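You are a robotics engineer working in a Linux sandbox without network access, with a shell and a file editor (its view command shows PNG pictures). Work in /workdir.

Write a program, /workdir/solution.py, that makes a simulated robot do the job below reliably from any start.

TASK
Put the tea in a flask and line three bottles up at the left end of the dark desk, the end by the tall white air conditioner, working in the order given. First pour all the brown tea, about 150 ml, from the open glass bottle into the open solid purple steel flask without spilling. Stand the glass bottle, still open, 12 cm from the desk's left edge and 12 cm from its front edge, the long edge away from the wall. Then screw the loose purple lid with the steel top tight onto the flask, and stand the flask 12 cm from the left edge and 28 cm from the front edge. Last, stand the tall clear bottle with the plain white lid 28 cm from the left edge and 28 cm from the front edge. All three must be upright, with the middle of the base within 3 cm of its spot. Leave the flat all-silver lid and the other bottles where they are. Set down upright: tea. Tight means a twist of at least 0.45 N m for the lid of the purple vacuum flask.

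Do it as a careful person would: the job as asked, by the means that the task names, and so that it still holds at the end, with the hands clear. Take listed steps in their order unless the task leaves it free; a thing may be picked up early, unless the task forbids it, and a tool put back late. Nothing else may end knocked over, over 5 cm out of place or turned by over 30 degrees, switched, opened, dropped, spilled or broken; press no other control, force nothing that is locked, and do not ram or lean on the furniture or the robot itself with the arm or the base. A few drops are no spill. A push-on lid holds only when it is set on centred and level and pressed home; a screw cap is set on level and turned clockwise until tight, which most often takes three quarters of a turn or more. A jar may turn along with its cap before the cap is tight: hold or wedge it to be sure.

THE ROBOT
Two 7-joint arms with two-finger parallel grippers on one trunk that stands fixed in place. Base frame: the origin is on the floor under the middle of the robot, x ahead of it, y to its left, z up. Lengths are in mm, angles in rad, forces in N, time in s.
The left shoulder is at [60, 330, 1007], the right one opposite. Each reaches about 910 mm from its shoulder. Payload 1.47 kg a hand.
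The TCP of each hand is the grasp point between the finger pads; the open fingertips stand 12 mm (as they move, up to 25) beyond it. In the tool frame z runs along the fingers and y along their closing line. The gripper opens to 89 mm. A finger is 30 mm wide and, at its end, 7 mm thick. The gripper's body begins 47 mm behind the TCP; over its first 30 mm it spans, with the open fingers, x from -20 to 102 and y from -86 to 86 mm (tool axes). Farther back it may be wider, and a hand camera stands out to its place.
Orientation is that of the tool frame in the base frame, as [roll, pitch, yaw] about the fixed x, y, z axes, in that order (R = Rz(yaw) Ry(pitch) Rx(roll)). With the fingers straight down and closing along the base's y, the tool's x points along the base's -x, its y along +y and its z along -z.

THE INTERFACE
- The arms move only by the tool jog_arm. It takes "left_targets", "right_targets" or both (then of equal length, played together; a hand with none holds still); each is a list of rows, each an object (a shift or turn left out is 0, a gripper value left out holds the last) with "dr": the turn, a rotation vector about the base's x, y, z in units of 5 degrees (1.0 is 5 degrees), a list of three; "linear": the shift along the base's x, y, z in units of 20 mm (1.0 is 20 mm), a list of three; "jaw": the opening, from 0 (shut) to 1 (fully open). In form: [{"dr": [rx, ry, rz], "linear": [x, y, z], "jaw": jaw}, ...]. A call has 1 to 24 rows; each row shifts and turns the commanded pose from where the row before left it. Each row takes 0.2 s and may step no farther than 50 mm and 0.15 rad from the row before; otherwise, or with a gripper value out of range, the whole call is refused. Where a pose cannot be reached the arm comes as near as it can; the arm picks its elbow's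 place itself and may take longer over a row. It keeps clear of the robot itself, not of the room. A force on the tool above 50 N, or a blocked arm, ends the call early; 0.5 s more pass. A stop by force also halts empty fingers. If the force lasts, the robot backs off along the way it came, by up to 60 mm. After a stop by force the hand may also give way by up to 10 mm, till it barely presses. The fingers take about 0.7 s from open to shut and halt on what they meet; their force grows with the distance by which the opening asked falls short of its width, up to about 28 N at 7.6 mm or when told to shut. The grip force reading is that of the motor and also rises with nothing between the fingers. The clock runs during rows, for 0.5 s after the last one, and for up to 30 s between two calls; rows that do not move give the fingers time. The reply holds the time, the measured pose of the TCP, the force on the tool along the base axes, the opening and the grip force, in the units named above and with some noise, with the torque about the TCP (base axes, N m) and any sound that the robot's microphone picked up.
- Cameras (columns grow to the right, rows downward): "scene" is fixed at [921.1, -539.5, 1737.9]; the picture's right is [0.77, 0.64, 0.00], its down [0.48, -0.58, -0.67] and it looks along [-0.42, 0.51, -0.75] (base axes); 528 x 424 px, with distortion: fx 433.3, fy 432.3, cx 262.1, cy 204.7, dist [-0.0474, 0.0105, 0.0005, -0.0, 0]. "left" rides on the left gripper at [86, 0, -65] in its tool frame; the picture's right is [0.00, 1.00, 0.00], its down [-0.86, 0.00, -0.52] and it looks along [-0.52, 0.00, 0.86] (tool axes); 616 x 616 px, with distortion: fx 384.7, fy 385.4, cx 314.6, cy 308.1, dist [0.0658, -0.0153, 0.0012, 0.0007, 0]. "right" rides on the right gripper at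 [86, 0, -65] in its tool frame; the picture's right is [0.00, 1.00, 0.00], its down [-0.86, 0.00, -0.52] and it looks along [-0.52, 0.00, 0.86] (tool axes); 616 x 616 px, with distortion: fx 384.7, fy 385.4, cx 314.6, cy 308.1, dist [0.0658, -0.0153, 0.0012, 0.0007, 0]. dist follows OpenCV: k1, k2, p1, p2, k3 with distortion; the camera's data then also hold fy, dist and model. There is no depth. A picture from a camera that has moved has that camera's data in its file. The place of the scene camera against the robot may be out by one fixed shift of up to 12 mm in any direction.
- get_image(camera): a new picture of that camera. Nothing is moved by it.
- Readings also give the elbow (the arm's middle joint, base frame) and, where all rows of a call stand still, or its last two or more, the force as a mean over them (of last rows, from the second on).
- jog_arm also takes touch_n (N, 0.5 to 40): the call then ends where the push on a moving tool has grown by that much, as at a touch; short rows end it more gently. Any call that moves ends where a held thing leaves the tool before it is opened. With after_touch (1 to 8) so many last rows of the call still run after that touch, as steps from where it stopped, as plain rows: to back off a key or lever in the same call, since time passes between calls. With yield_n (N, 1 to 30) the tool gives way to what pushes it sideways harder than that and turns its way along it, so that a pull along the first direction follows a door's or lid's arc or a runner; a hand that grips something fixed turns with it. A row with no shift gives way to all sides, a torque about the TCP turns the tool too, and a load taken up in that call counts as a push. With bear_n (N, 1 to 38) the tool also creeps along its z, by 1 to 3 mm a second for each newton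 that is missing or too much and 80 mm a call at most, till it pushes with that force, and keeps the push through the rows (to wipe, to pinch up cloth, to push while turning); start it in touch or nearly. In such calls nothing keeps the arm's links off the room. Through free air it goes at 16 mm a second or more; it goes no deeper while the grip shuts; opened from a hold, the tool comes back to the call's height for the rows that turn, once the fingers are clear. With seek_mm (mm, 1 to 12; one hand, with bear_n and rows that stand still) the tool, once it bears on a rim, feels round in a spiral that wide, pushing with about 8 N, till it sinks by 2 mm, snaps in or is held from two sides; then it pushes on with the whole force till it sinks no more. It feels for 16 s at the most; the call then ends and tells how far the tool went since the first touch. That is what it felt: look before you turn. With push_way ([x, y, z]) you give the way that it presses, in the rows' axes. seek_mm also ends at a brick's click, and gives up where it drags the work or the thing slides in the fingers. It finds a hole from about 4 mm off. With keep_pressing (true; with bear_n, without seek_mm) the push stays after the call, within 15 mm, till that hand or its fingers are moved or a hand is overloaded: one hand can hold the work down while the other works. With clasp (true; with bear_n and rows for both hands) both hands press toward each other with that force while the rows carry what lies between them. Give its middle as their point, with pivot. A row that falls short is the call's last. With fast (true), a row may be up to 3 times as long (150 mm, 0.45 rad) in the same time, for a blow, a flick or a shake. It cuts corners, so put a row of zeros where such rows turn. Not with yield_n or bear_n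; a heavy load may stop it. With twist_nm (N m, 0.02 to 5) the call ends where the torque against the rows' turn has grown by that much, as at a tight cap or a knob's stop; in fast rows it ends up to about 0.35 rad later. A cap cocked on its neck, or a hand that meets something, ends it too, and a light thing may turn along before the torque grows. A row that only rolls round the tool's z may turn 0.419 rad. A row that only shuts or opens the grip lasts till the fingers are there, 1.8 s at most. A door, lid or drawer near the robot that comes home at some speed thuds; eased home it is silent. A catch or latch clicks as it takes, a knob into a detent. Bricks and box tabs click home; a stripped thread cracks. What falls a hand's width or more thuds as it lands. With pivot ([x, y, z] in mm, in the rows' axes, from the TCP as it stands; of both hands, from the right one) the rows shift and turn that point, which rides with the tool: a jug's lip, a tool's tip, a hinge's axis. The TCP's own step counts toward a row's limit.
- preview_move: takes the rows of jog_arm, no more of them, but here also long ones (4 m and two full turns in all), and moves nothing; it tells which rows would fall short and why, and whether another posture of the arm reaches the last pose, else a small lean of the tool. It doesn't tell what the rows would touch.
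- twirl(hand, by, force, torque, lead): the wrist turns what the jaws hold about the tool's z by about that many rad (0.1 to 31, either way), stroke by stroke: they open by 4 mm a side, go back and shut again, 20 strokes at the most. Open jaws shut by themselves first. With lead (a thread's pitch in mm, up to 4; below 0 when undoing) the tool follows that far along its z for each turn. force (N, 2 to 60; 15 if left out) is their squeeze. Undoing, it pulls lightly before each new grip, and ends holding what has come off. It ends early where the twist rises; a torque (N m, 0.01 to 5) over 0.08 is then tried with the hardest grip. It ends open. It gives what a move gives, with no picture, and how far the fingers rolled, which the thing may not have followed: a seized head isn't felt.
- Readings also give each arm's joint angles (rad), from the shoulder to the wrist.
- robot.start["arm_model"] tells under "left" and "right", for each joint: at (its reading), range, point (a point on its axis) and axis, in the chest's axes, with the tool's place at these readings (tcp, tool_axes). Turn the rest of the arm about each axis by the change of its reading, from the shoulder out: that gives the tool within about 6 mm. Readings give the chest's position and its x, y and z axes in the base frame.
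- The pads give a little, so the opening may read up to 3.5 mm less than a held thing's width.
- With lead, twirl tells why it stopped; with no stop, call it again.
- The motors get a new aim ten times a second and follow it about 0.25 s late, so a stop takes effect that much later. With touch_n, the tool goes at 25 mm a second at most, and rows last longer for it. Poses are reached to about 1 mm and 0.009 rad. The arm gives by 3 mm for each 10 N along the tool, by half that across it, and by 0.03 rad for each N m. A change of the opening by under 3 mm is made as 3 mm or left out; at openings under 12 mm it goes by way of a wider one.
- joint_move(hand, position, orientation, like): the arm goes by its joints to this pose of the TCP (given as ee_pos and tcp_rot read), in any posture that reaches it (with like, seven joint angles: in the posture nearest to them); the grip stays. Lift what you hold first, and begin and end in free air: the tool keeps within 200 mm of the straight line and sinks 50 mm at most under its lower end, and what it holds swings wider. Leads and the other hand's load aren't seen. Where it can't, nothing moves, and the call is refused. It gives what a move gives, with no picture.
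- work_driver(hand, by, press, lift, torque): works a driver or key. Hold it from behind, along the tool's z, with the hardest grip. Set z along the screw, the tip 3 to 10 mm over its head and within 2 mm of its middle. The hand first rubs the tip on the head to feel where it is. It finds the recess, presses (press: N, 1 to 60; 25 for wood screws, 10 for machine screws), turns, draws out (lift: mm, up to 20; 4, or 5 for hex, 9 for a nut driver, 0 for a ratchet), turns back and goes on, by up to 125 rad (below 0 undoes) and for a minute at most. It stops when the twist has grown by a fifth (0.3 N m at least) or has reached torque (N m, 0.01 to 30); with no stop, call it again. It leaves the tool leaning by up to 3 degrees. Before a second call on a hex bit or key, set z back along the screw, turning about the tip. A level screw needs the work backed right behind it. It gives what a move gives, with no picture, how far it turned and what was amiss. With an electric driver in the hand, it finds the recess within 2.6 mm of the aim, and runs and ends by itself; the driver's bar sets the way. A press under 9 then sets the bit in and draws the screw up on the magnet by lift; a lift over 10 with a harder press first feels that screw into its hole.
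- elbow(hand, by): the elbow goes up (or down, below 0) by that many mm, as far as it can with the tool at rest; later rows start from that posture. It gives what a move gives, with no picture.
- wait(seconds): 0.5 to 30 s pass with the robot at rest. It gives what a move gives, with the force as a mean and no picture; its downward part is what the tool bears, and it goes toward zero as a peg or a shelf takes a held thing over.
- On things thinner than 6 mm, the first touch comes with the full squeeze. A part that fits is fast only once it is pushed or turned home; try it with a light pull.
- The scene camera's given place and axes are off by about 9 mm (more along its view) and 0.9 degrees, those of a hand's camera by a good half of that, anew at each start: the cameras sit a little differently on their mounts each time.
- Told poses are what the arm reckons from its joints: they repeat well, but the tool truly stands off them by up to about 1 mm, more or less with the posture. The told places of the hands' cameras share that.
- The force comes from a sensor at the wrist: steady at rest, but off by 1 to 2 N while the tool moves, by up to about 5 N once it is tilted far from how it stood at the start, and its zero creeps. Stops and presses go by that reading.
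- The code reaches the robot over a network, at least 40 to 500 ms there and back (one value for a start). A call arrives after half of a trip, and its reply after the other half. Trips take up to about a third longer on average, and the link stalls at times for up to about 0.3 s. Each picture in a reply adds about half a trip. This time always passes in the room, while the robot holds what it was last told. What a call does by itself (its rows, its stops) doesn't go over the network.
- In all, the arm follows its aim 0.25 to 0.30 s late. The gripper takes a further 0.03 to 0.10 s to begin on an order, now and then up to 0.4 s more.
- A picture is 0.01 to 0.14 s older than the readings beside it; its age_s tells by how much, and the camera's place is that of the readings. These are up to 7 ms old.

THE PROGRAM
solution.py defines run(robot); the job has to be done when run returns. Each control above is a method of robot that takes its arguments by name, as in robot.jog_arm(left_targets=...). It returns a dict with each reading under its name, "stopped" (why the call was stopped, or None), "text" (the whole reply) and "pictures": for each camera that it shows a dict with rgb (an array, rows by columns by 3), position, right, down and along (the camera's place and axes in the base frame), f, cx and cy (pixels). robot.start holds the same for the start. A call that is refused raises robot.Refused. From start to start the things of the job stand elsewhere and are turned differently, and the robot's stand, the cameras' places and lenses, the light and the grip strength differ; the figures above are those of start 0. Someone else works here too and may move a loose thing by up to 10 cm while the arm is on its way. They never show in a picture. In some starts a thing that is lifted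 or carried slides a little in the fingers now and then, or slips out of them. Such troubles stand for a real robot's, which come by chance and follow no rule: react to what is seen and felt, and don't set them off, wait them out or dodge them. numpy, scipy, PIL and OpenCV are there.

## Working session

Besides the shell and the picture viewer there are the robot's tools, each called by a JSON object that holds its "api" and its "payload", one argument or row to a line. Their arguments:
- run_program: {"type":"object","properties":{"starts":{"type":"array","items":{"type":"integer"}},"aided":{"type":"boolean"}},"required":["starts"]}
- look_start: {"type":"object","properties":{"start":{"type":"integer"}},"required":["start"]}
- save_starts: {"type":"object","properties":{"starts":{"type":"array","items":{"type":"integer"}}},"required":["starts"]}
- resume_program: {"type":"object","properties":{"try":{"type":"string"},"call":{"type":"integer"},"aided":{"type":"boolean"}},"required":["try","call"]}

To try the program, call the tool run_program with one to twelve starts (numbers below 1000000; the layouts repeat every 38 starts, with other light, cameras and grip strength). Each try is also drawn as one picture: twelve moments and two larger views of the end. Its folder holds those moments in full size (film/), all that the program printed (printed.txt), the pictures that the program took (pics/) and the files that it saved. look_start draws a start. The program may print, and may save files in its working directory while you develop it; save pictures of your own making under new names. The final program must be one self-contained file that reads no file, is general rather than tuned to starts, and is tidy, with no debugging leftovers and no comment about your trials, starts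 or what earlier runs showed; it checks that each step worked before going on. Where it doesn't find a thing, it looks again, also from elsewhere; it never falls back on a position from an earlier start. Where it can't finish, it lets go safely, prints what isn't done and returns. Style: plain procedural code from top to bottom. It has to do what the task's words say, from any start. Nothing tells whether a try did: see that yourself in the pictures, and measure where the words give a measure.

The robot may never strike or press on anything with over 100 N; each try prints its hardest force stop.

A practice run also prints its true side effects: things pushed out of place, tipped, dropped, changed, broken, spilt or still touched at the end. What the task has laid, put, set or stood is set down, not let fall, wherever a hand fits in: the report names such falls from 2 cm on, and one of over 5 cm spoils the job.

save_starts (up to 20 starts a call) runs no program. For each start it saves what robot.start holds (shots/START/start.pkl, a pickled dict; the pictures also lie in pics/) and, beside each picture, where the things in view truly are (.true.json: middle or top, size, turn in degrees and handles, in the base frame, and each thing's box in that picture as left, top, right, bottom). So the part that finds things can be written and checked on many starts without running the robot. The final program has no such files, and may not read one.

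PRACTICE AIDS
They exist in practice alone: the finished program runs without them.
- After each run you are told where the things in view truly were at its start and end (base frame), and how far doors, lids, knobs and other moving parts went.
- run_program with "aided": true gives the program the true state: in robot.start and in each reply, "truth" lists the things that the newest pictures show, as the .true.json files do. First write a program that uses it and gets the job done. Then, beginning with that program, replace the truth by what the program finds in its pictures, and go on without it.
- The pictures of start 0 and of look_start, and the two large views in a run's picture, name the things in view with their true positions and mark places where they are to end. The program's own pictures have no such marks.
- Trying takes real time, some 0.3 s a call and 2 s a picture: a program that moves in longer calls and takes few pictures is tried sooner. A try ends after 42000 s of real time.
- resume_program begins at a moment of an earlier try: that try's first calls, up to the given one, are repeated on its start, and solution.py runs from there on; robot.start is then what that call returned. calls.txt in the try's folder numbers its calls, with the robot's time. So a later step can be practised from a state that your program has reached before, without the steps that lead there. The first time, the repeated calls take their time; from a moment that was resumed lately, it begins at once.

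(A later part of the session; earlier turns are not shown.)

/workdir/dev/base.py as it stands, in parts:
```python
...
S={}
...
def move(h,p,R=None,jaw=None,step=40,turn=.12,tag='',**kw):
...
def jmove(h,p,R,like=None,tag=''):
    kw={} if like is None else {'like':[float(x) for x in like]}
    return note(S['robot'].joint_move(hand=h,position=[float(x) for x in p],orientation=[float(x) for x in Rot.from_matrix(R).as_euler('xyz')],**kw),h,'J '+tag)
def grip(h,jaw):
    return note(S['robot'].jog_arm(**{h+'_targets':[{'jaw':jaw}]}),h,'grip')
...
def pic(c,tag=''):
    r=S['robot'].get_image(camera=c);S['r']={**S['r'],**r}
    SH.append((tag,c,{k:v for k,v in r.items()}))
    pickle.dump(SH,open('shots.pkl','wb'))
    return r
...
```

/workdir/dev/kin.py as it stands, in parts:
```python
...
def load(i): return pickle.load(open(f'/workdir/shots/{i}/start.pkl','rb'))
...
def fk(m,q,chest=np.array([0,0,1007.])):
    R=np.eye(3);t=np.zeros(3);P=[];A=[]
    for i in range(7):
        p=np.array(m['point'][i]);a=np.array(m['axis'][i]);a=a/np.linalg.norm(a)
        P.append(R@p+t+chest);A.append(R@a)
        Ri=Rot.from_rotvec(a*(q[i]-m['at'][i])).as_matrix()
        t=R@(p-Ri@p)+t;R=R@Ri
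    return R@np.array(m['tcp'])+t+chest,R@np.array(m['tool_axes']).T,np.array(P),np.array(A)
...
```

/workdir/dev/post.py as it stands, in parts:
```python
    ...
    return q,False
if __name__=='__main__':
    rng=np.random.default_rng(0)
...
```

View /workdir/runs/003_start0/film.png

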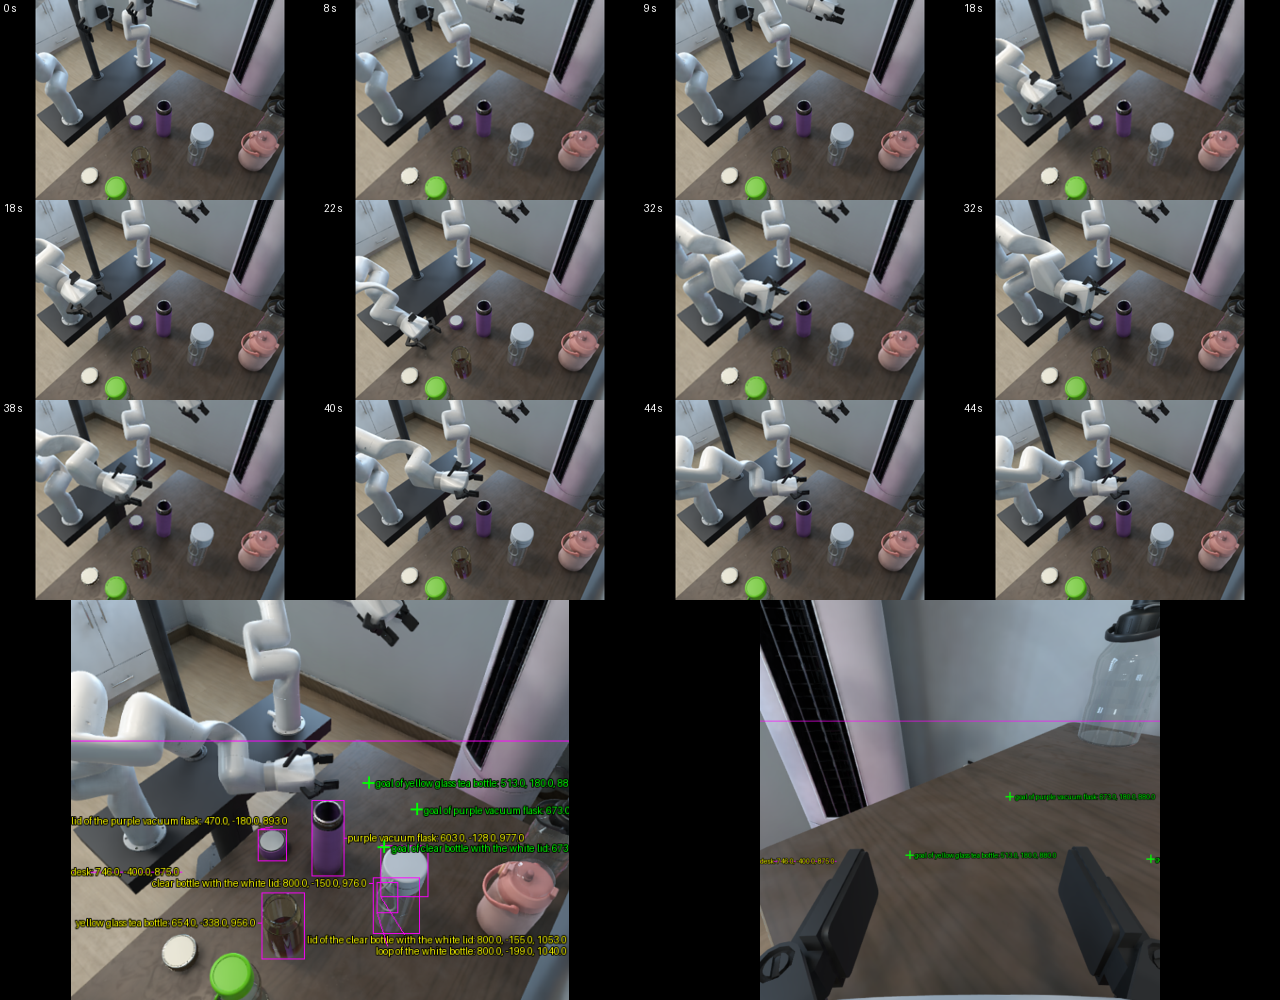

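```bash
cd /workdir; cat > dev/mont.py <<'E'
import sys,cv2,numpy as np
def mont(files,out,cols=3,size=616,labels=None):
    ims=[]
    for k,f in enumerate(files):
        im=cv2.imread(f) if isinstance(f,str) else f
        s=size/max(im.shape[:2]);im=cv2.resize(im,None,fx=s,fy=s,interpolation=cv2.INTER_AREA if s<1 else cv2.INTER_CUBIC)
        c=np.zeros((size,size,3),np.uint8);c[:im.shape[0],:im.shape[1]]=im[:size,:size]
        lab=labels[k] if labels else (f.split('/')[-1] if isinstance(f,str) else str(k))
        cv2.putText(c,str(lab),(5,18),0,.55,(0,255,255),1);ims.append(c)
    while len(ims)%cols: ims.append(np.zeros_like(ims[0]))
    cv2.imwrite(out,np.vstack([np.hstack(ims[i:i+cols]) for i in range(0,len(ims),cols)]))
if __name__=='__main__':
    mont(sys.argv[3:],'/workdir/dev/z.png',int(sys.argv[1]),int(sys.argv[2]))
E
cd runs/003_start0/pics; python3 /workdir/dev/mont.py 3 616 002_left.png 005_left.png 008_left.png 011_right.png 015_right.png 018_right.png
```

```text
(no output)
```

View /workdir/dev/z.png

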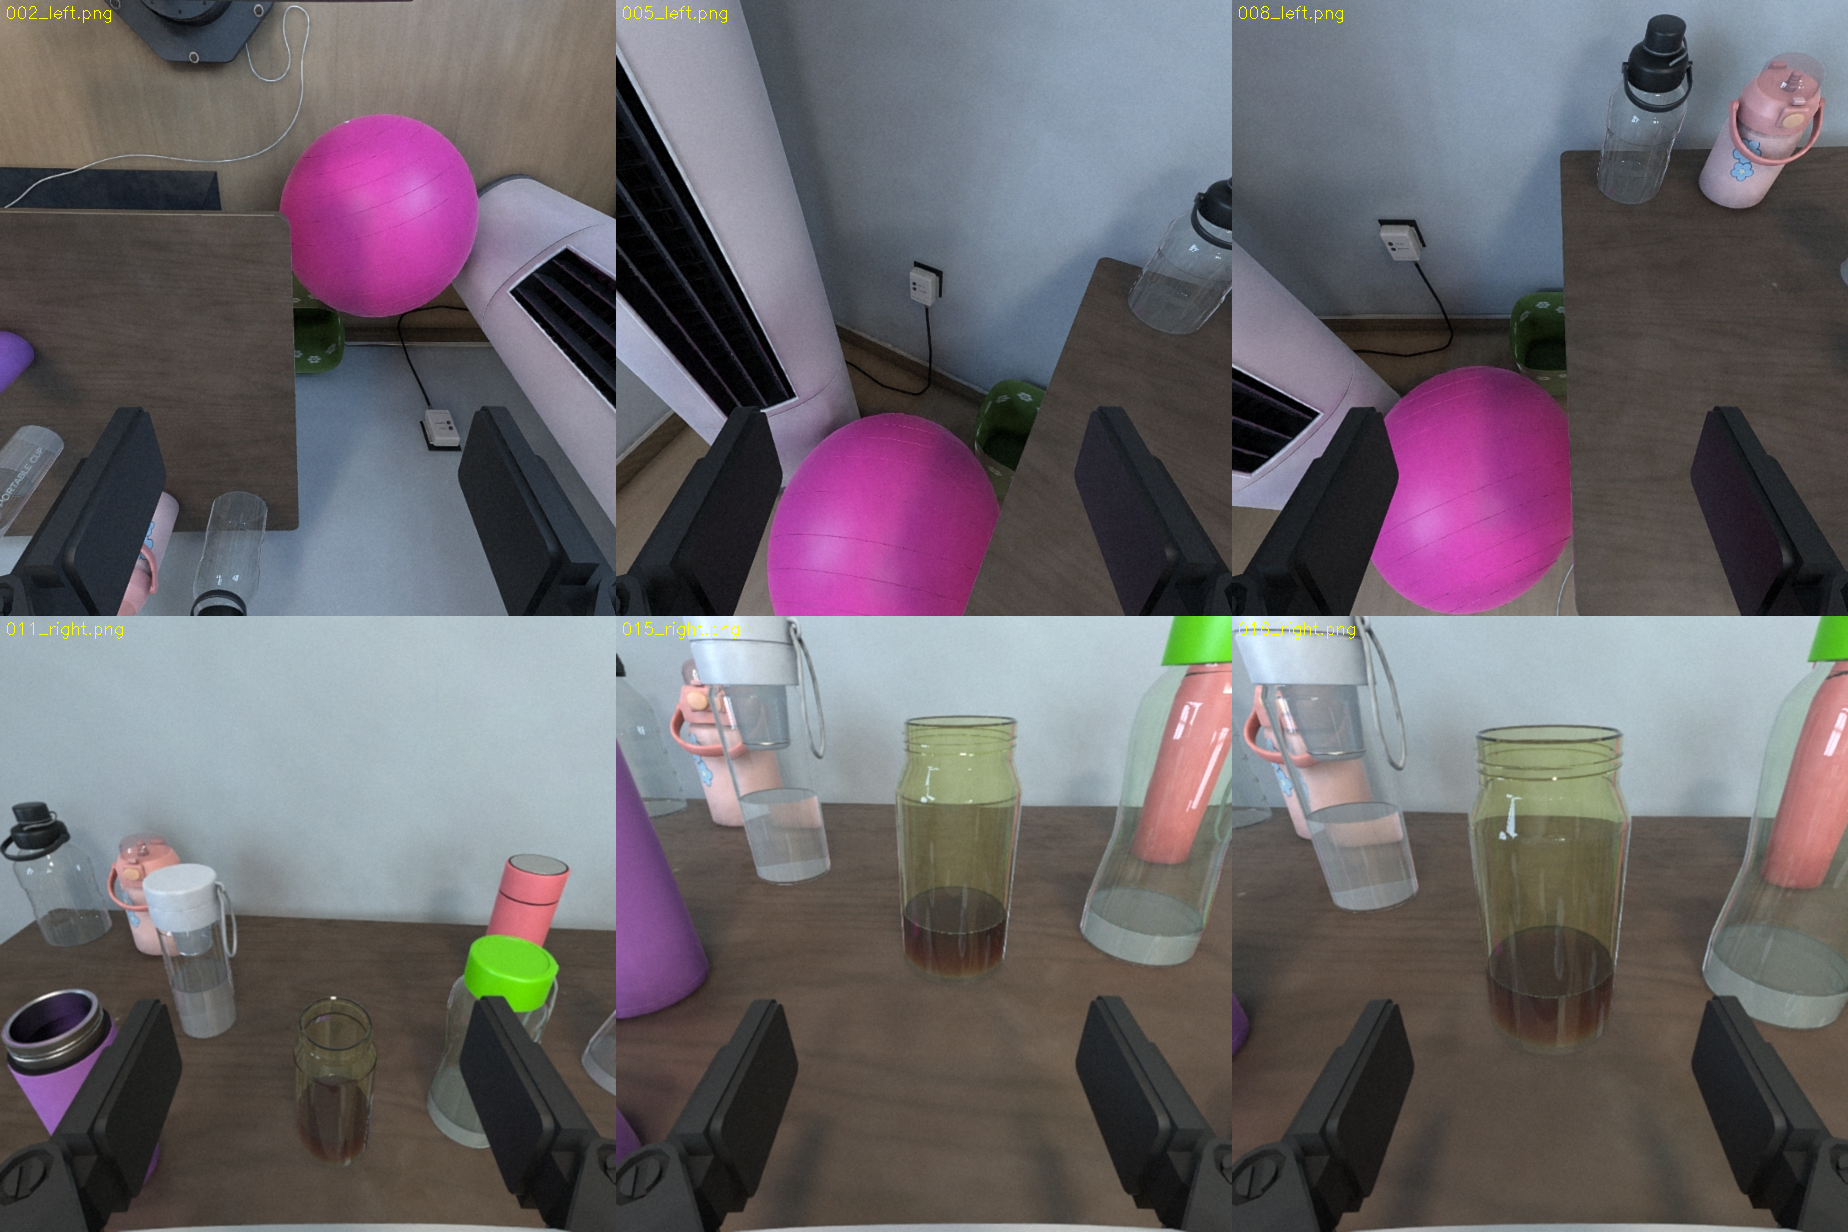

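```bash
cd /workdir; cat > dev/iktest.py <<'E'
from post import *
import re
L=[l for l in open('/workdir/runs/003_start0/printed.txt') if re.match(r'(J )? (right|left) t',l)]
Q=[(l.split(' t ')[0].split()[-1],np.array(re.search(r'q \[(.*?)\]',l).group(1).split(),float),l.startswith('J')) for l in L]
Q=[('left',np.array(M['left']['at']),True)]+Q
def follow(m,q,p,R,W=np.ones(7),n=30):
    p0,R0,_,_=fk(m,q);w=Rot.from_matrix(R@R0.T).as_rotvec();q=q.copy()
    for k in range(1,n+1):
        pk=p0+(p-p0)*k/n;Rk=Rot.from_rotvec(w*k/n).as_matrix()@R0
        for it in range(3):
            t,T,P,A=fk(m,q)
            e=np.r_[(pk-t)/300,Rot.from_matrix(Rk@T.T).as_rotvec()]
            J=np.r_[np.cross(A,t-P).T/300,A.T]
            q+=W*(J.T@np.linalg.solve((J*W)@J.T+1e-6*np.eye(6),e))
    return q
for (h0,a,_),(h,b,j) in zip(Q,Q[1:]):
    if j or h!=h0: continue
    p,R,_,_=fk(M[h],b)
    print(h,b,follow(M[h],a,p,R))
E
cd dev; python3 iktest.py
```

```text
left [ 0.5  -0.42 -0.28  1.43 -0.13  2.11 -2.97] [ 0.5  -0.42 -0.28  1.43 -0.13  2.11 -2.97]
left [ 0.65 -0.93 -0.42  2.39 -0.87  0.66  0.62] [ 0.65 -0.93 -0.42  2.39 -0.87  0.66  0.62]
right [ 0.34 -0.84 -0.43  2.78  2.99  0.4   2.96] [ 0.33 -0.84 -0.42  2.78  2.98  0.4   2.98]
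right [ 0.75 -0.67 -1.09  2.97  2.78  0.89  2.76] [ 0.42 -0.47 -0.66  2.99  2.81  0.98  3.03]
right [ 1.14 -0.64 -1.41  2.76  2.8   0.9   2.7 ] [ 1.02 -0.42 -1.25  2.78  2.81  0.97  2.92]
right [ 0.48 -0.65 -0.48  2.37  3.05  0.2   2.94] [ 0.71 -0.75 -0.71  2.38  3.35  0.21  2.47]
right [ 0.5  -0.44 -0.37  2.26  3.06  0.27  3.06] [ 0.58 -0.45 -0.44  2.26  3.1   0.27  2.98]
right [ 0.2  -0.35 -0.05  2.21  2.99  0.29  2.27] [ 0.2  -0.35 -0.05  2.21  2.99  0.29  2.27]
right [-0.09 -0.36  0.22  2.23  2.87  0.32  1.38] [-0.09 -0.36  0.22  2.23  2.87  0.32  1.38]
right [ 0.48 -0.37 -0.31  2.21  3.06  0.29  3.06] [ 0.49 -0.37 -0.32  2.21  3.06  0.29  3.05]
right [ 0.53 -0.44 -0.27  2.27  3.05  0.27  3.07] [ 0.53 -0.44 -0.27  2.27  3.05  0.27  3.07]
right [ 0.65 -0.42 -0.29  2.26  3.05  0.27  3.08] [ 0.61 -0.42 -0.25  2.26  3.03  0.27  3.12]
right [ 0.78 -0.35 -0.33  2.35  3.06  0.43  3.08] [ 0.72 -0.34 -0.27  2.35  3.04  0.43  3.12]
right [ 2.56 -0.32 -1.85  2.51  3.03  1.01  2.89] [ 0.95  0.09 -0.22  2.52  3.07  1.04  3.19]
```

```bash
cd /workdir; cat > dev/vk.py <<'E'
# vectorised kinematics for offline study
import numpy as np, json, pickle
from scipy.spatial.transform import Rotation as Rot
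np.set_printoptions(precision=2,suppress=True,linewidth=220)
M=pickle.load(open('/workdir/shots/0/start.pkl','rb'))['arm_model']
def layouts():
    out=[]
    for i in range(38):
        T={}
        for c in ('scene','left','right'):
            for t in json.load(open(f'/workdir/shots/{i}/pics/000_{c}.true.json'))['things']: T[t['name']]=t
        c=np.array(T['clear bottle with the white lid']['centre'][:2])
        out.append(dict(clear=c,flask=np.array(T['purple vacuum flask']['centre'][:2]),tea=np.array(T['yellow glass tea bottle']['centre'][:2]),
            lid=c+[-330,-30],green=c+[-110,-339],corner=c+[-407,450],g1=c+[-287,330],g2=c+[-127,330],g3=c+[-127,170]))
    return out
def side(yaw,pitch=0,roll=0):
    z=np.array([np.cos(yaw)*np.cos(pitch),np.sin(yaw)*np.cos(pitch),-np.sin(pitch)])
    y=np.array([np.sin(yaw),-np.cos(yaw),0]);x=np.cross(y,z)
    return np.c_[x,y,z]@Rot.from_rotvec([0,0,roll]).as_matrix()
def fk(h,q):
    m=M[h];n=len(q);R=np.tile(np.eye(3),(n,1,1));t=np.tile([0,0,1007.],(n,1));P=[];A=[]
    for i in range(7):
        p=np.array(m['point'][i]);a=np.array(m['axis'][i]);a=a/np.linalg.norm(a)
        P.append(R@p+t);A.append(R@a)
        K=np.cross(np.eye(3),a);d=(q[:,i]-m['at'][i])[:,None,None]
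        R=R@(np.eye(3)+np.sin(d)*K+(1-np.cos(d))*(K@K));t=P[-1]-R@p
    return R@np.array(m['tcp'])+t,R@np.array(m['tool_axes']).T,np.stack(P,1),np.stack(A,1)
def step(h,q,p,R,damp=1e-5,cap=.5):
    t,T,P,A=fk(h,q)
    E=R@T.transpose(0,2,1)
    w=Rot.from_matrix(E).as_rotvec()
    e=np.c_[(p-t)/300,w]
    J=np.concatenate([np.cross(A,t[:,None]-P)/300,A],2)
    dq=(J@np.linalg.solve(J.transpose(0,2,1)@J+damp*np.eye(6),e[...,None]))[...,0]
    return q+dq*np.minimum(1,cap/np.maximum(1e-9,np.abs(dq).max(1)))[:,None],np.abs(e).max(1),P
LO,HI=np.array(M['left']['range']).T
def solve(h,q,p,R,it=40):
    for k in range(it): q,e,P=step(h,q,p,R,1e-3);q=np.clip(q,LO,HI)
    return q,e<1e-3
def follow(h,q,way):
    Q=[];PP=[];err=np.zeros(len(q));seg=[]
    for s,((p0,R0),(p1,R1)) in enumerate(zip(way,way[1:])):
        w=Rot.from_matrix(R1@R0.T).as_rotvec();n=int(max(1,np.linalg.norm(p1-p0)/20,np.linalg.norm(w)/.07))
        for k in range(1,n+1):
            p=p0+(p1-p0)*k/n;R=Rot.from_rotvec(w*k/n).as_matrix()@R0
            q,e,P=step(h,q,p,R);q,e,P=step(h,q,p,R)
            err=np.maximum(err,e);Q.append(q);PP.append(P);seg.append(s)
    return np.stack(Q,1),np.stack(PP,1),err,np.array(seg)
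def P3(xy,z): return np.r_[xy,z].astype(float)
E
cat > dev/scan1.py <<'E'
from vk import *
import sys
L=layouts();rng=np.random.default_rng(0)
def tea_way(l,yg,pit,h,yp,yq):
    z=875+h;d=side(yg)[:,2];R=side(yg,pit)
    g=P3(l['tea'],z);Rp=side(yp,pit);left=-Rp[:,1];ax=-side(yp)[:,2]
    way=[(g-70*d+[0,0,120],R),(g-70*d,R),(g,R),(g+[0,0,15],R)]
    lip=np.array([0,0,162-h])+33*left
    m=P3(l['flask'],1079+15)-10*left
    for th in (0.5,1.0,1.3,1.6,2.1,1.3,0.5):
        T=Rot.from_rotvec(ax*th).as_matrix();way.append((m-T@lip-left*max(0,1.2-th)*50,T@Rp))
    Rq=side(yq,pit);g=P3(l['g1'],z)
    mid=P3([l['flask'][0]-110,l['flask'][1]],z+60)
    a=np.arctan2(mid[1]+330,mid[0]-60)
    way+=[(P3([l['flask'][0]-110,l['flask'][1]-100],z+60),side(a,pit)),(mid,side(a,pit)),(g+[0,0,20],Rq),(g,Rq),(g-70*side(yq)[:,2],Rq),(g-70*side(yq)[:,2]+[0,0,150],Rq)]
    return way
for i in (19,0,36):
  l=L[i]
  for pit in (0,.15):
   for yg in (-.2,.1,.4):
    a=np.arctan2(l['g1'][1]+330,l['g1'][0]-60)
    best=[]
    for dy in (-.4,0,.4):
      way=tea_way(l,yg,pit,100,yg,a+dy)
      q,ok=solve('right',rng.uniform(LO,HI,(150,7)),*way[0]);q=q[ok]
      Q,P,err,seg=follow('right',q,way)
      mar=np.minimum(Q-LO,HI-Q).min(1);wz=P[:,:,4,2].min(1)-875;ez=P[:,:,3,2].min(1)-875
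      sc=np.minimum(np.minimum(mar.min(1),(wz-50)/100),(ez-100)/100)-(err>.02)
      k=sc.argmax();best.append((sc[k],dy,q[k],mar[k],wz[k],ez[k]))
    print(i,pit,yg,*max(best,key=lambda b:b[0]))
E
cd dev; time python3 scan1.py
```

```text
19 0 -0.2 0.01716602257655042 -0.4 [-1.68  1.04  2.41  2.93 -2.26  1.51  1.94] [0.67 0.53 0.29 0.06 0.02 1.48 0.58] 127.40656767413316 154.5098333297699
19 0 0.1 -0.12905081048296818 -0.4 [ 1.04 -1.25 -0.87  2.95 -2.59  0.82  1.85] [-0.13  0.52  1.16  0.06 -0.1   1.58  0.8 ] 143.02803122968191 168.33336831412544
19 0 0.4 -0.181878253588295 -0.4 [-2.07  1.49  1.9   2.78 -2.7   0.33  1.46] [ 0.67  0.35  0.55  0.04 -0.18  1.44  1.4 ] 90.67829467177944 85.05132420622272
19 0.15 -0.2 0.07695443221598186 0.4 [ 1.26 -0.95 -0.55  2.85 -2.    1.26  1.91] [0.19 0.54 1.38 0.08 0.11 1.59 0.6 ] 130.03450774767975 168.63473155902147
19 0.15 0.1 0.13215854972859553 -0.4 [ 0.75 -0.99 -0.57  2.84 -2.36  0.5   1.97] [0.86 0.71 2.   0.14 0.13 1.65 0.17] 190.03503900947362 230.81250050802896
19 0.15 0.4 0.08294643992799244 0 [ 0.98 -1.25 -1.1   2.73 -2.43  0.22  1.45] [0.2  0.55 1.38 0.08 0.08 1.68 1.23] 129.47257277942072 159.19729640880973
0 0 -0.2 -0.03514486266047698 0.4 [ 1.6   0.71 -1.63  2.68  0.14 -0.96  0.64] [ 1.15  0.81  1.09  0.32  2.32 -0.03  2.08] 46.4855137339523 241.91078554904425
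0 0 0.1 0.1682314478416882 0.4 [-1.48  1.06  1.76  2.67  0.21 -1.1  -1.16] [1.61 0.54 1.37 0.19 2.55 0.17 0.54] 72.65407099903427 136.88961788639074
0 0 0.4 0.1685454409772058 0.4 [-1.76  1.22  1.73  2.63 -0.12 -0.51 -1.09] [1.31 0.54 1.39 0.19 2.68 0.17 0.89] 74.56468493355987 137.2103658290456
0 0.15 -0.2 0.28718807251819056 -0.4 [ 1.75  0.74 -1.88  2.67 -0.17 -0.74  0.82] [0.67 0.66 1.08 0.29 2.38 0.32 2.1 ] 81.84698905440086 202.47050722755284
0 0.15 0.1 0.22922476165076433 -0.4 [-1.7  -0.42  1.31  2.59 -0.61 -1.06  0.71] [0.65 0.69 0.93 0.27 2.42 0.23 2.36] 72.92247616507643 217.67897095949138
0 0.15 0.4 0.22438018913820246 0 [-1.8   1.15  1.95  2.57  0.54 -0.41 -1.51] [1.28 0.58 1.14 0.22 2.41 0.24 0.51] 120.41696491454013 158.8796406698159
36 0 -0.2 -0.039597409914243764 0.4 [-1.16 -1.08  1.49  2.64  0.38 -0.56  0.79] [ 1.15  0.68  0.87  0.4   2.36 -0.04  1.9 ] 56.13954121795973 185.00549553121664
36 0 0.1 0.03394526019980515 0 [-0.86  1.46  1.86  2.55  0.3  -1.61 -1.64] [1.83 0.42 1.26 0.27 2.43 0.03 0.12] 98.28355045373246 108.5654887327753
36 0 0.4 0.2088651534105168 0.4 [-1.37  1.2   1.81  2.69  0.21 -0.95 -1.29] [1.71 0.47 1.31 0.27 2.78 0.21 0.69] 83.15166469029668 121.62521090669588
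36 0.15 -0.2 0.29342774404603444 0.4 [-1.05 -0.89  1.4   2.62  0.41 -0.42  0.57] [1.04 0.66 0.65 0.33 2.07 0.29 1.97] 83.60049136861358 209.1202195595829
36 0.15 0.1 0.26894201473598967 -0.4 [ 2.01  0.54 -1.94  2.7  -0.19 -0.83  0.62] [0.78 0.62 1.11 0.35 2.48 0.36 2.32] 76.89420147359897 189.43694870979152
36 0.15 0.4 0.2679870978654666 0 [-1.52  0.93  1.93  2.67  0.38 -0.76 -1.12] [1.59 0.85 1.2  0.27 2.47 0.4  0.59] 102.35545083903958 228.13769352104077
real	0m16.745s
user	0m16.825s
sys	0m0.076s
```

```bash
cd /workdir; cat > dev/scan2.py <<'E'
from vk import *
rng=np.random.default_rng(0)
seeds=rng.uniform(LO,HI,(200,7))
# pose-only feasibility: best margin over swivel for each family
for x,y in ((430,-300),(480,-330),(530,-240),(530,-360),(600,-300),(660,-370)):
  for pit in (0,.15,.3,.45):
    row=[]
    for yg in (-.6,-.3,0,.3,.6):
        g=P3([x,y],975);R=side(yg,pit);d=side(yg)[:,2]
        way=[(g-50*d+[0,0,90],R),(g-50*d,R),(g,R),(g+[0,0,60],R)]
        q,ok=solve('right',seeds,*way[0],it=30);q=q[ok]
        if not len(q): row.append('   --  / --  ');continue
        Q,P,err,seg=follow('right',q,way)
        mar=np.minimum(Q-LO,HI-Q).min(1);wz=P[:,:,4,2].min(1)-875;ez=P[:,:,3,2].min(1)-875
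        sc=np.minimum(np.minimum(mar.min(1),(wz-40)/100),(ez-100)/100)-(err>.02)
        f=np.abs(q[:,4])>1.57
        row.append('%5.2f /%5.2f '%(sc[~f].max(initial=-9),sc[f].max(initial=-9)))
    print(x,y,pit,'|'.join(row))
E
cd dev; time python3 scan2.py
```

```text
430 -300 0  0.21 / 0.22 |-0.05 / 0.14 |-9.00 /-1.15 |-9.00 /-0.18 | 0.05 / 0.05 
430 -300 0.15  0.21 / 0.37 | 0.07 / 0.05 |-0.15 /-0.03 |-0.09 / 0.10 | 0.21 / 0.37 
430 -300 0.3  0.23 / 0.53 | 0.08 / 0.08 |-0.09 / 0.09 |-0.05 / 0.16 | 0.09 / 0.41 
430 -300 0.45  0.26 / 0.57 | 0.03 / 0.32 |-0.00 / 0.19 | 0.05 / 0.24 | 0.11 / 0.43 
480 -330 0  0.12 / 0.26 | 0.03 / 0.11 |-0.17 /-0.14 | 0.01 / 0.08 | 0.14 / 0.26 
480 -330 0.15  0.26 / 0.48 | 0.11 / 0.06 |-0.00 / 0.06 | 0.11 / 0.18 | 0.27 / 0.37 
480 -330 0.3  0.28 / 0.57 | 0.14 / 0.18 | 0.05 / 0.15 | 0.12 / 0.32 | 0.32 / 0.58 
480 -330 0.45  0.31 / 0.57 | 0.21 / 0.31 | 0.17 / 0.28 | 0.21 / 0.33 | 0.31 / 0.62 
530 -240 0  0.53 / 0.55 | 0.23 / 0.33 | 0.15 / 0.20 | 0.16 / 0.07 | 0.19 / 0.28 
530 -240 0.15  0.55 / 0.57 | 0.30 / 0.36 | 0.20 / 0.23 | 0.17 / 0.20 | 0.27 / 0.32 
530 -240 0.3  0.60 / 0.78 | 0.47 / 0.42 | 0.25 / 0.38 | 0.23 / 0.34 | 0.40 / 0.47 
530 -240 0.45  0.62 / 0.80 | 0.45 / 0.60 | 0.31 / 0.43 | 0.31 / 0.43 | 0.45 / 0.61 
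530 -360 0  0.25 / 0.34 | 0.13 / 0.18 | 0.12 /-0.04 | 0.15 / 0.23 | 0.23 / 0.42 
530 -360 0.15  0.31 / 0.37 | 0.21 / 0.24 | 0.16 / 0.13 | 0.22 / 0.29 | 0.46 / 0.46 
530 -360 0.3  0.50 / 0.60 | 0.20 / 0.38 | 0.20 / 0.30 | 0.32 / 0.47 | 0.48 / 0.74 
530 -360 0.45  0.43 / 0.56 | 0.32 / 0.42 | 0.28 / 0.40 | 0.42 / 0.55 | 0.50 / 0.78 
600 -300 0  0.11 / 0.60 | 0.30 / 0.41 | 0.25 /-0.02 | 0.34 / 0.27 | 0.28 / 0.50 
600 -300 0.15  0.56 / 0.63 | 0.39 / 0.45 | 0.34 / 0.12 | 0.35 / 0.41 | 0.48 / 0.52 
600 -300 0.3  0.66 / 0.67 | 0.53 / 0.57 | 0.40 / 0.39 | 0.44 / 0.50 | 0.64 / 0.73 
600 -300 0.45  0.72 / 0.93 | 0.69 / 0.60 | 0.48 / 0.57 | 0.53 / 0.66 | 0.67 / 0.83 
660 -370 0  0.17 / 0.58 | 0.44 / 0.22 | 0.37 /-0.02 | 0.39 / 0.42 | 0.34 / 0.64 
660 -370 0.15  0.64 / 0.70 | 0.56 / 0.33 | 0.46 / 0.13 | 0.57 / 0.55 | 0.71 / 0.71 
660 -370 0.3  0.73 / 0.78 | 0.61 / 0.55 | 0.56 / 0.39 | 0.63 / 0.71 | 0.83 / 0.83 
660 -370 0.45  0.84 / 1.05 | 0.71 / 0.76 | 0.66 / 0.68 | 0.89 / 0.82 | 0.90 / 0.91 
real	0m12.781s
user	0m12.827s
sys	0m0.080s
```

```bash
cd /workdir/runs/003_start0; python3 - <<'E'
import cv2,numpy as np
a=cv2.imread('pics/016_scene.png')[150:380,0:260]
b=cv2.imread('pics/034_scene.png')[90:320,60:320]
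c=cv2.imread('pics/025_scene.png')[60:290,40:300]
d=cv2.imread('/workdir/shots/23/pics/000_scene.png')[0:230,0:260]
e=cv2.imread('/workdir/shots/18/pics/000_scene.png')[0:230,0:260]
f=cv2.imread('/workdir/shots/20/pics/000_scene.png')[0:230,240:500]
im=np.vstack([np.hstack([a,b,c]),np.hstack([d,e,f])])
cv2.imwrite('/workdir/dev/z.png',cv2.resize(im,None,fx=2.5,fy=2.5,interpolation=cv2.INTER_CUBIC))
E
```

```text
(no output)
```

View /workdir/dev/z.png

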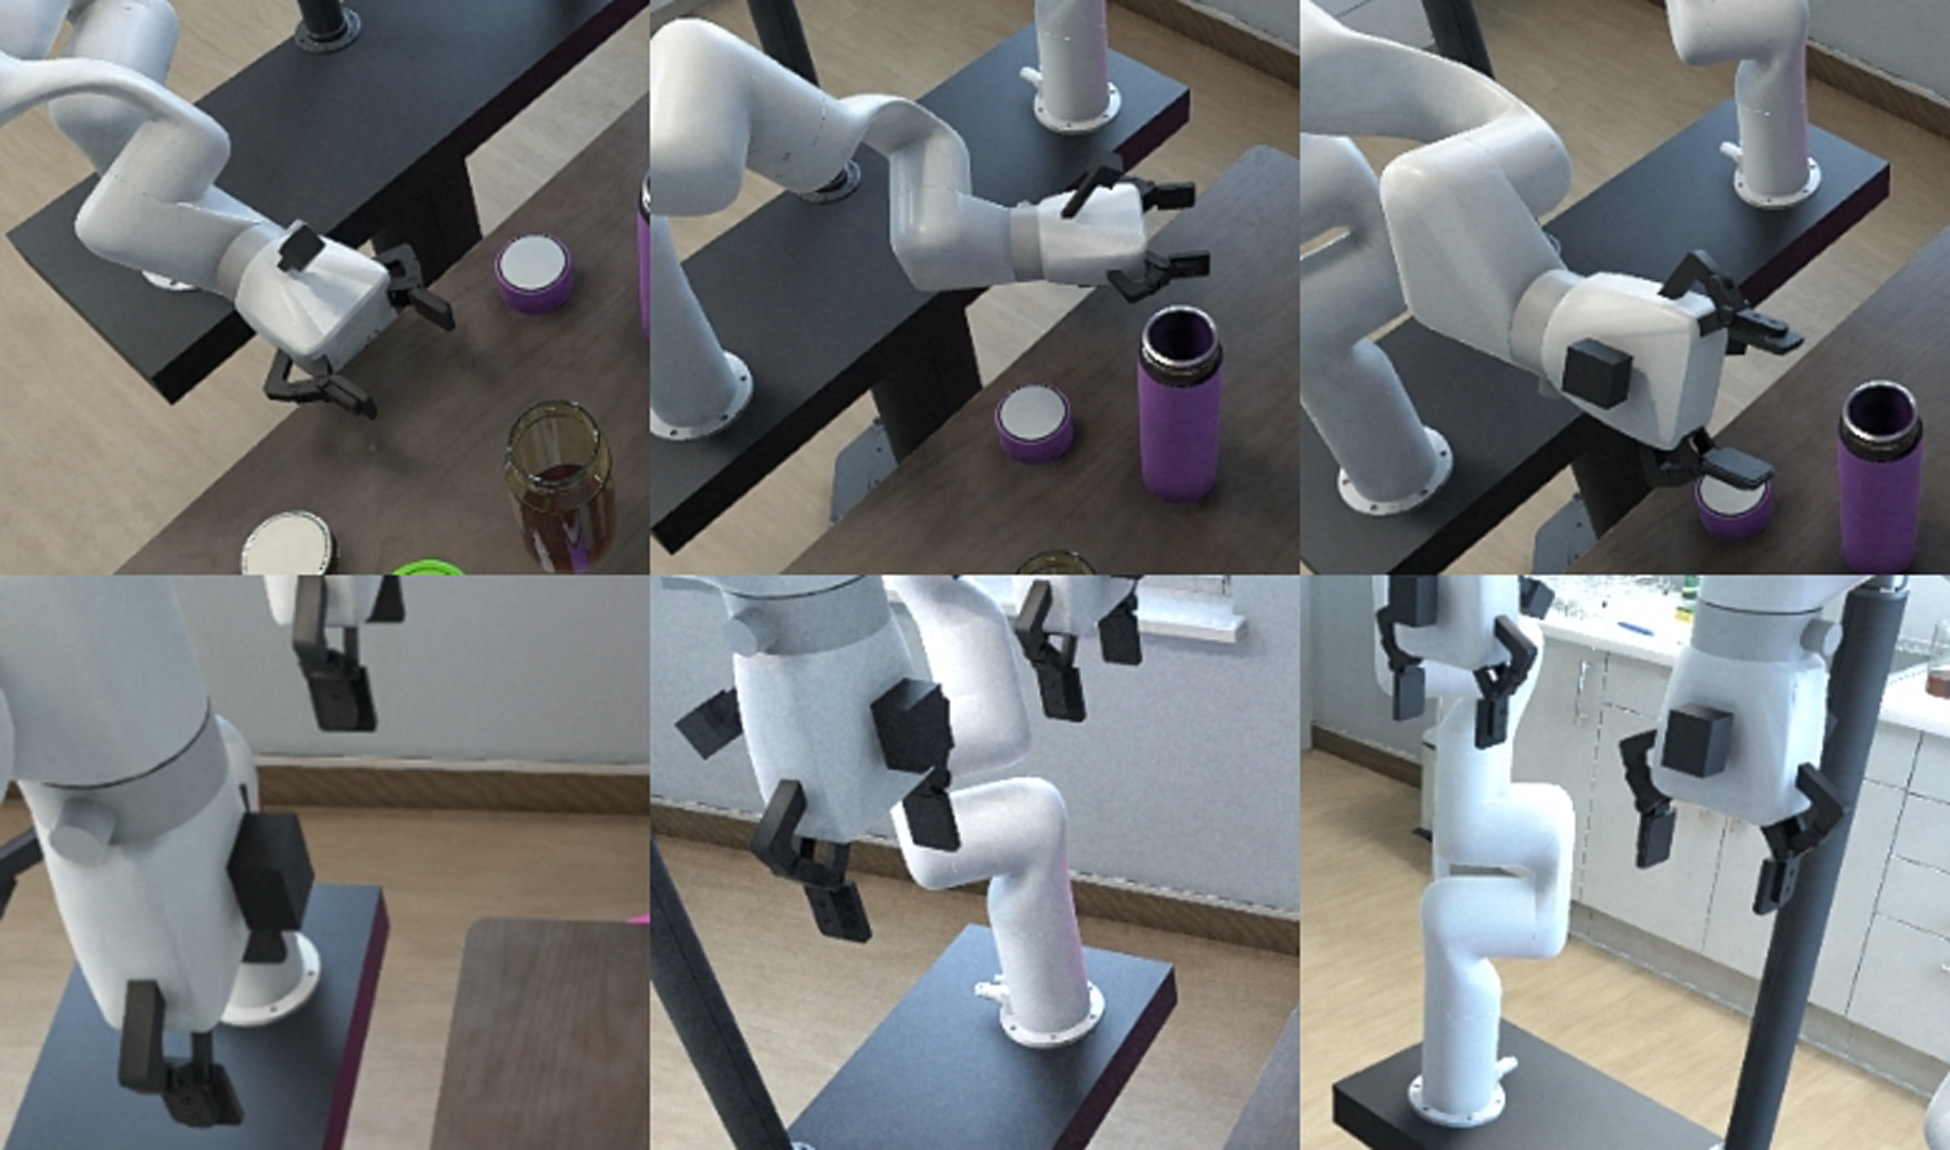

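```bash
cd /workdir; sed -i "s/S\['r'\]={\*\*S\['r'\],\*\*r}/r={**S['r'],**r};S['r']=r/" dev/base.py; cat dev/base.py > solution.py; cat >> solution.py <<'E'
def down(yaw):
    return Rot.from_rotvec([0,0,yaw]).as_matrix()@np.diag([-1.,1,-1])
def run(robot):
    S['robot']=robot;S['r']=robot.start
    move('right',[330,-200,1250])
    move('left',[330,330,1290])
    jmove('left',[330,100,1330],side(-np.pi/2,-.54))
    pic('left','a')
    move('right',[330,-200,1250],down(-np.pi/2));pic('left','b')
    move('right',[330,-200,1250],down(-np.pi));pic('left','c')
    grip('right',0.83);pic('left','d')
    move('right',[330,-200,1250],down(-np.pi/2));pic('left','e')
    move('right',[330,-200,1150],down(-np.pi/2));pic('left','f')
    move('right',[330,-200,1150],down(0));pic('left','g')
E
```

```text
(no output)
```

{"api": "run_program", "payload": {
  "starts": [0]
}}

```text
start 0: the program crashed; ended at 4 s after 3 calls; force stops 0; side effects: none; picture: runs/004_start0/film.png
truly, at the start (base frame, mm): yellow glass tea bottle middle [654.0, -338.0, 956.0], turned 101.0 degrees; purple vacuum flask middle [603.0, -128.0, 977.0], turned 20.0 degrees; desk top [746.0, -400.0, 875.0], turned -90.0 degrees; clear bottle with the white lid middle [800.0, -150.0, 976.0], turned -90.0 degrees
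truly, at the end (base frame, mm): yellow glass tea bottle middle [654.0, -338.0, 956.0], turned 101.0 degrees; purple vacuum flask middle [603.0, -128.0, 977.0], turned 20.0 degrees; desk top [746.0, -400.0, 875.0], turned -90.0 degrees; clear bottle with the white lid middle [800.0, -150.0, 976.0], turned -90.0 degrees; lid of the purple vacuum flask middle [470.0, -180.0, 893.0], turned -90.0 degrees
 right t 1.4 p [330.0, -200.1, 1249.4] q [ 0.76 -0.41 -0.2   1.59 -0.08  1.96 -2.59] el [16.0, -386.1, 1296.1] F [0.0, -0.1, 0.4] T [0.02, 0.0, -0.01] w 88.9 0.0   []
 left t 3.5 p [329.6, 330.7, 1289.9] q [ 0.5  -0.42 -0.28  1.44 -0.13  2.11 -2.97] el [2.0, 378.0, 1294.9] F [0.2, -0.1, 0.2] T [0.01, 0.03, 0.0] w 88.9 0.0   []
Traceback (most recent call last):
  File "solution.py", line 46, in run
    jmove('left',[330,100,1330],side(-np.pi/2,-.54))
    ~~~~~^^^^^^^^^^^^^^^^^^^^^^^^^^^^^^^^^^^^^^^^^^^
  File "solution.py", line 28, in jmove
    return note(S['robot'].joint_move(hand=h,position=[float(x) for x in p],orientation=[float(x) for x in Rot.from_matrix(R).as_euler('xyz')],**kw),h,'J '+tag)
                ~~~~~~~~~~~~~~~~~~~~~^^^^^^^^^^^^^^^^^^^^^^^^^^^^^^^^^^^^^^^^^^^^^^^^^^^^^^^^^^^^^^^^^^^^^^^^^^^^^^^^^^^^^^^^^^^^^^^^^^^^^^^^^^^^^^^
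Refused: it found no way there; nothing moved
```

```bash
cd /workdir; cat dev/base.py > solution.py; cat >> solution.py <<'E'
def down(yaw):
    return Rot.from_rotvec([0,0,yaw]).as_matrix()@np.diag([-1.,1,-1])
def run(robot):
    S['robot']=robot;S['r']=robot.start
    move('right',[400,-230,1200])
    move('left',[330,330,1290])
    jmove('left',[400,30,1220],side(-1.2,0))
    pic('left','a')
    move('right',[400,-230,1200],down(-1.2));pic('left','b')
    move('right',[400,-230,1200],down(-1.2-np.pi/2));pic('left','c')
    grip('right',0.83);pic('left','d')
    move('right',[400,-230,1120],down(-1.2-np.pi/2));pic('left','e')
    move('right',[400,-230,1120],down(-1.2));pic('left','f')
    move('right',[400,-230,1120],down(-1.2+np.pi/2));pic('left','g')
    move('right',[400,-230,1020],down(-1.2));pic('left','h')
E
```

```text
(no output)
```

{"api": "run_program", "payload": {
  "starts": [0],
  "aided": true
}}

```text
start 0: the program ran to its end; ended at 30 s after 18 calls; force stops 0; side effects: none; picture: runs/005_start0/film.png
truly, at the start (base frame, mm): yellow glass tea bottle middle [654.0, -338.0, 956.0], turned 101.0 degrees; purple vacuum flask middle [603.0, -128.0, 977.0], turned 20.0 degrees; desk top [746.0, -400.0, 875.0], turned -90.0 degrees; clear bottle with the white lid middle [800.0, -150.0, 976.0], turned -90.0 degrees
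truly, at the end (base frame, mm): yellow glass tea bottle middle [654.0, -338.0, 956.0], turned 101.0 degrees; purple vacuum flask middle [603.0, -128.0, 977.0], turned 20.0 degrees; desk top [746.0, -400.0, 875.0], turned -90.0 degrees; clear bottle with the white lid middle [800.0, -150.0, 976.0], turned -90.0 degrees; lid of the purple vacuum flask middle [470.0, -180.0, 893.0], turned -90.0 degrees; lid of the yellow glass tea bottle middle [500.0, -500.0, 886.0], turned -90.0 degrees; green water bottle middle [689.0, -484.0, 981.0], turned -82.0 degrees; lid of the green water bottle middle [690.0, -489.0, 1077.0], turned -82.0 degrees; loop of the white bottle middle [800.0, -199.0, 1040.0]; lid of the clear bottle with the white lid middle [800.0, -155.0, 1053.0], turned -90.0 degrees; wrist strap of the green bottle middle [695.0, -525.0, 1013.0]
 right t 1.7 p [400.3, -230.1, 1200.5] q [ 0.72 -0.34 -0.32  1.68 -0.1   1.78 -2.75] el [33.0, -375.1, 1300.1] F [-0.3, 0.2, 0.2] T [-0.02, -0.04, -0.01] w 88.9 0.0   []
 left t 4.6 p [330.5, 329.4, 1290.4] q [ 0.5  -0.41 -0.28  1.43 -0.13  2.11 -2.97] el [4.0, 376.9, 1295.0] F [0.0, 0.0, -0.2] T [0.0, 0.0, 0.0] w 88.9 0.0   []
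J  left t 8.5 p [400.3, 29.5, 1220.0] q [ 0.56 -0.67 -0.06  2.52  1.86  0.73 -2.  ] el [-59.1, 407.0, 1269.0] F [0.1, -0.1, -0.2] T [-0.12, -0.19, -0.04] w 88.9 0.0   []
 right t 11.4 p [400.1, -229.6, 1200.1] q [ 0.52 -0.32 -0.17  1.68 -0.06  1.78 -1.59] el [25.9, -359.0, 1301.0] F [0.0, 0.1, -0.3] T [-0.02, 0.01, 0.0] w 88.9 0.0   []
 right t 15.3 p [400.3, -230.0, 1200.0] q [ 0.27 -0.31  0.01  1.68  0.01  1.78 -0.09] el [20.9, -340.2, 1302.1] F [0.0, -0.1, 0.2] T [0.01, 0.0, 0.0] w 88.9 0.1   []
grip right t 17.0 p [400.4, -230.0, 1200.0] q [ 0.27 -0.31  0.01  1.68  0.01  1.78 -0.09] el [20.9, -340.2, 1302.1] F [0.1, -0.1, -0.2] T [0.01, 0.01, 0.0] w 73.8 0.1   []
 right t 18.6 p [400.0, -230.1, 1119.5] q [ 0.27 -0.41  0.02  2.    0.    1.54 -0.08] el [-5.2, -347.0, 1296.9] F [0.2, 0.0, 0.1] T [0.01, 0.02, 0.0] w 73.8 0.0   []
 right t 22.5 p [399.9, -229.8, 1120.0] q [ 0.57 -0.41 -0.21  1.99 -0.09  1.56 -1.57] el [7.9, -377.1, 1295.9] F [-0.1, -0.2, 0.1] T [0.02, -0.01, 0.0] w 73.8 0.0   []
 right t 26.3 p [399.4, -229.9, 1120.1] q [ 0.86 -0.45 -0.42  1.99 -0.18  1.57 -3.04] el [21.0, -407.8, 1292.0] F [0.0, 0.0, 0.1] T [0.0, -0.01, -0.01] w 73.8 0.1   []
 right t 30.1 p [399.9, -229.5, 1020.4] q [ 0.53 -0.43 -0.21  2.3  -0.09  1.27 -1.57] el [-0.2, -378.0, 1294.9] F [0.1, 0.0, 0.1] T [-0.01, 0.03, 0.0] w 73.8 0.1   []
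```

```bash
cd /workdir; cat > dev/g1.py <<'E'
import pickle,sys,cv2,numpy as np
from mont import mont
from scipy.spatial.transform import Rotation as Rot
def proj(p,X):
    R=np.array([p['right'],p['down'],p['along']]);c=(np.array(X,float)-p['position'])@R.T
    K=np.array([[p['f'],0,p['cx']],[0,p['fy'],p['cy']],[0,0,1.]])
    return cv2.projectPoints(c.reshape(-1,1,3),np.zeros(3),np.zeros(3),K,np.array(p['dist'],float))[0].reshape(-1,2)
if __name__=='__main__':
  SH=pickle.load(open('/workdir/runs/005_start0/shots.pkl','rb'));ims=[]
  for tag,c,r in SH:
    if tag in 'ac': continue
    p=r['pictures'][c];im=cv2.cvtColor(p['rgb'],cv2.COLOR_RGB2BGR);im=cv2.convertScaleAbs(im,alpha=1.4)
    R=Rot.from_euler('xyz',r['right_tcp_rot']).as_matrix();t=np.array(r['right_ee_pos'])
    ax=0 if tag in 'bfh' else 1
    for a in range(-100,101,20):
        for z in range(-260,21,20):
            v=np.zeros(3);v[ax]=a;v[2]=z
            u=proj(p,[t+R@v])[0].round().astype(int)
            cv2.circle(im,tuple(u),2 if a%100==0 or z%100==0 else 1,(0,0,255) if a%100==0 or z%100==0 else (0,255,0),-1)
    ims.append(im[:450,80:530])
  mont(ims,'/workdir/dev/z.png',3,680)
E
cd dev; python3 g1.py; python3 -c "
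from vk import *
t,R,P,A=fk('right',np.array([[2.56,-0.32,-1.85,2.51,3.03,1.01,2.89]]));print(P[0],A[0])"
```

```text
[[  60.   -330.   1007.  ]
 [  60.   -330.   1007.  ]
 [ 137.04 -380.65 1285.15]
 [ 176.2  -346.   1280.58]
 [ 313.27 -131.5  1038.61]
 [ 313.27 -131.5  1038.61]
 [ 368.37  -48.84  965.58]] [[ 0.    0.    1.  ]
 [-0.55 -0.84  0.  ]
 [ 0.26 -0.17  0.95]
 [-0.61  0.73  0.3 ]
 [ 0.23  0.53 -0.82]
 [ 0.69 -0.68 -0.25]
 [ 0.7   0.71  0.01]]
```

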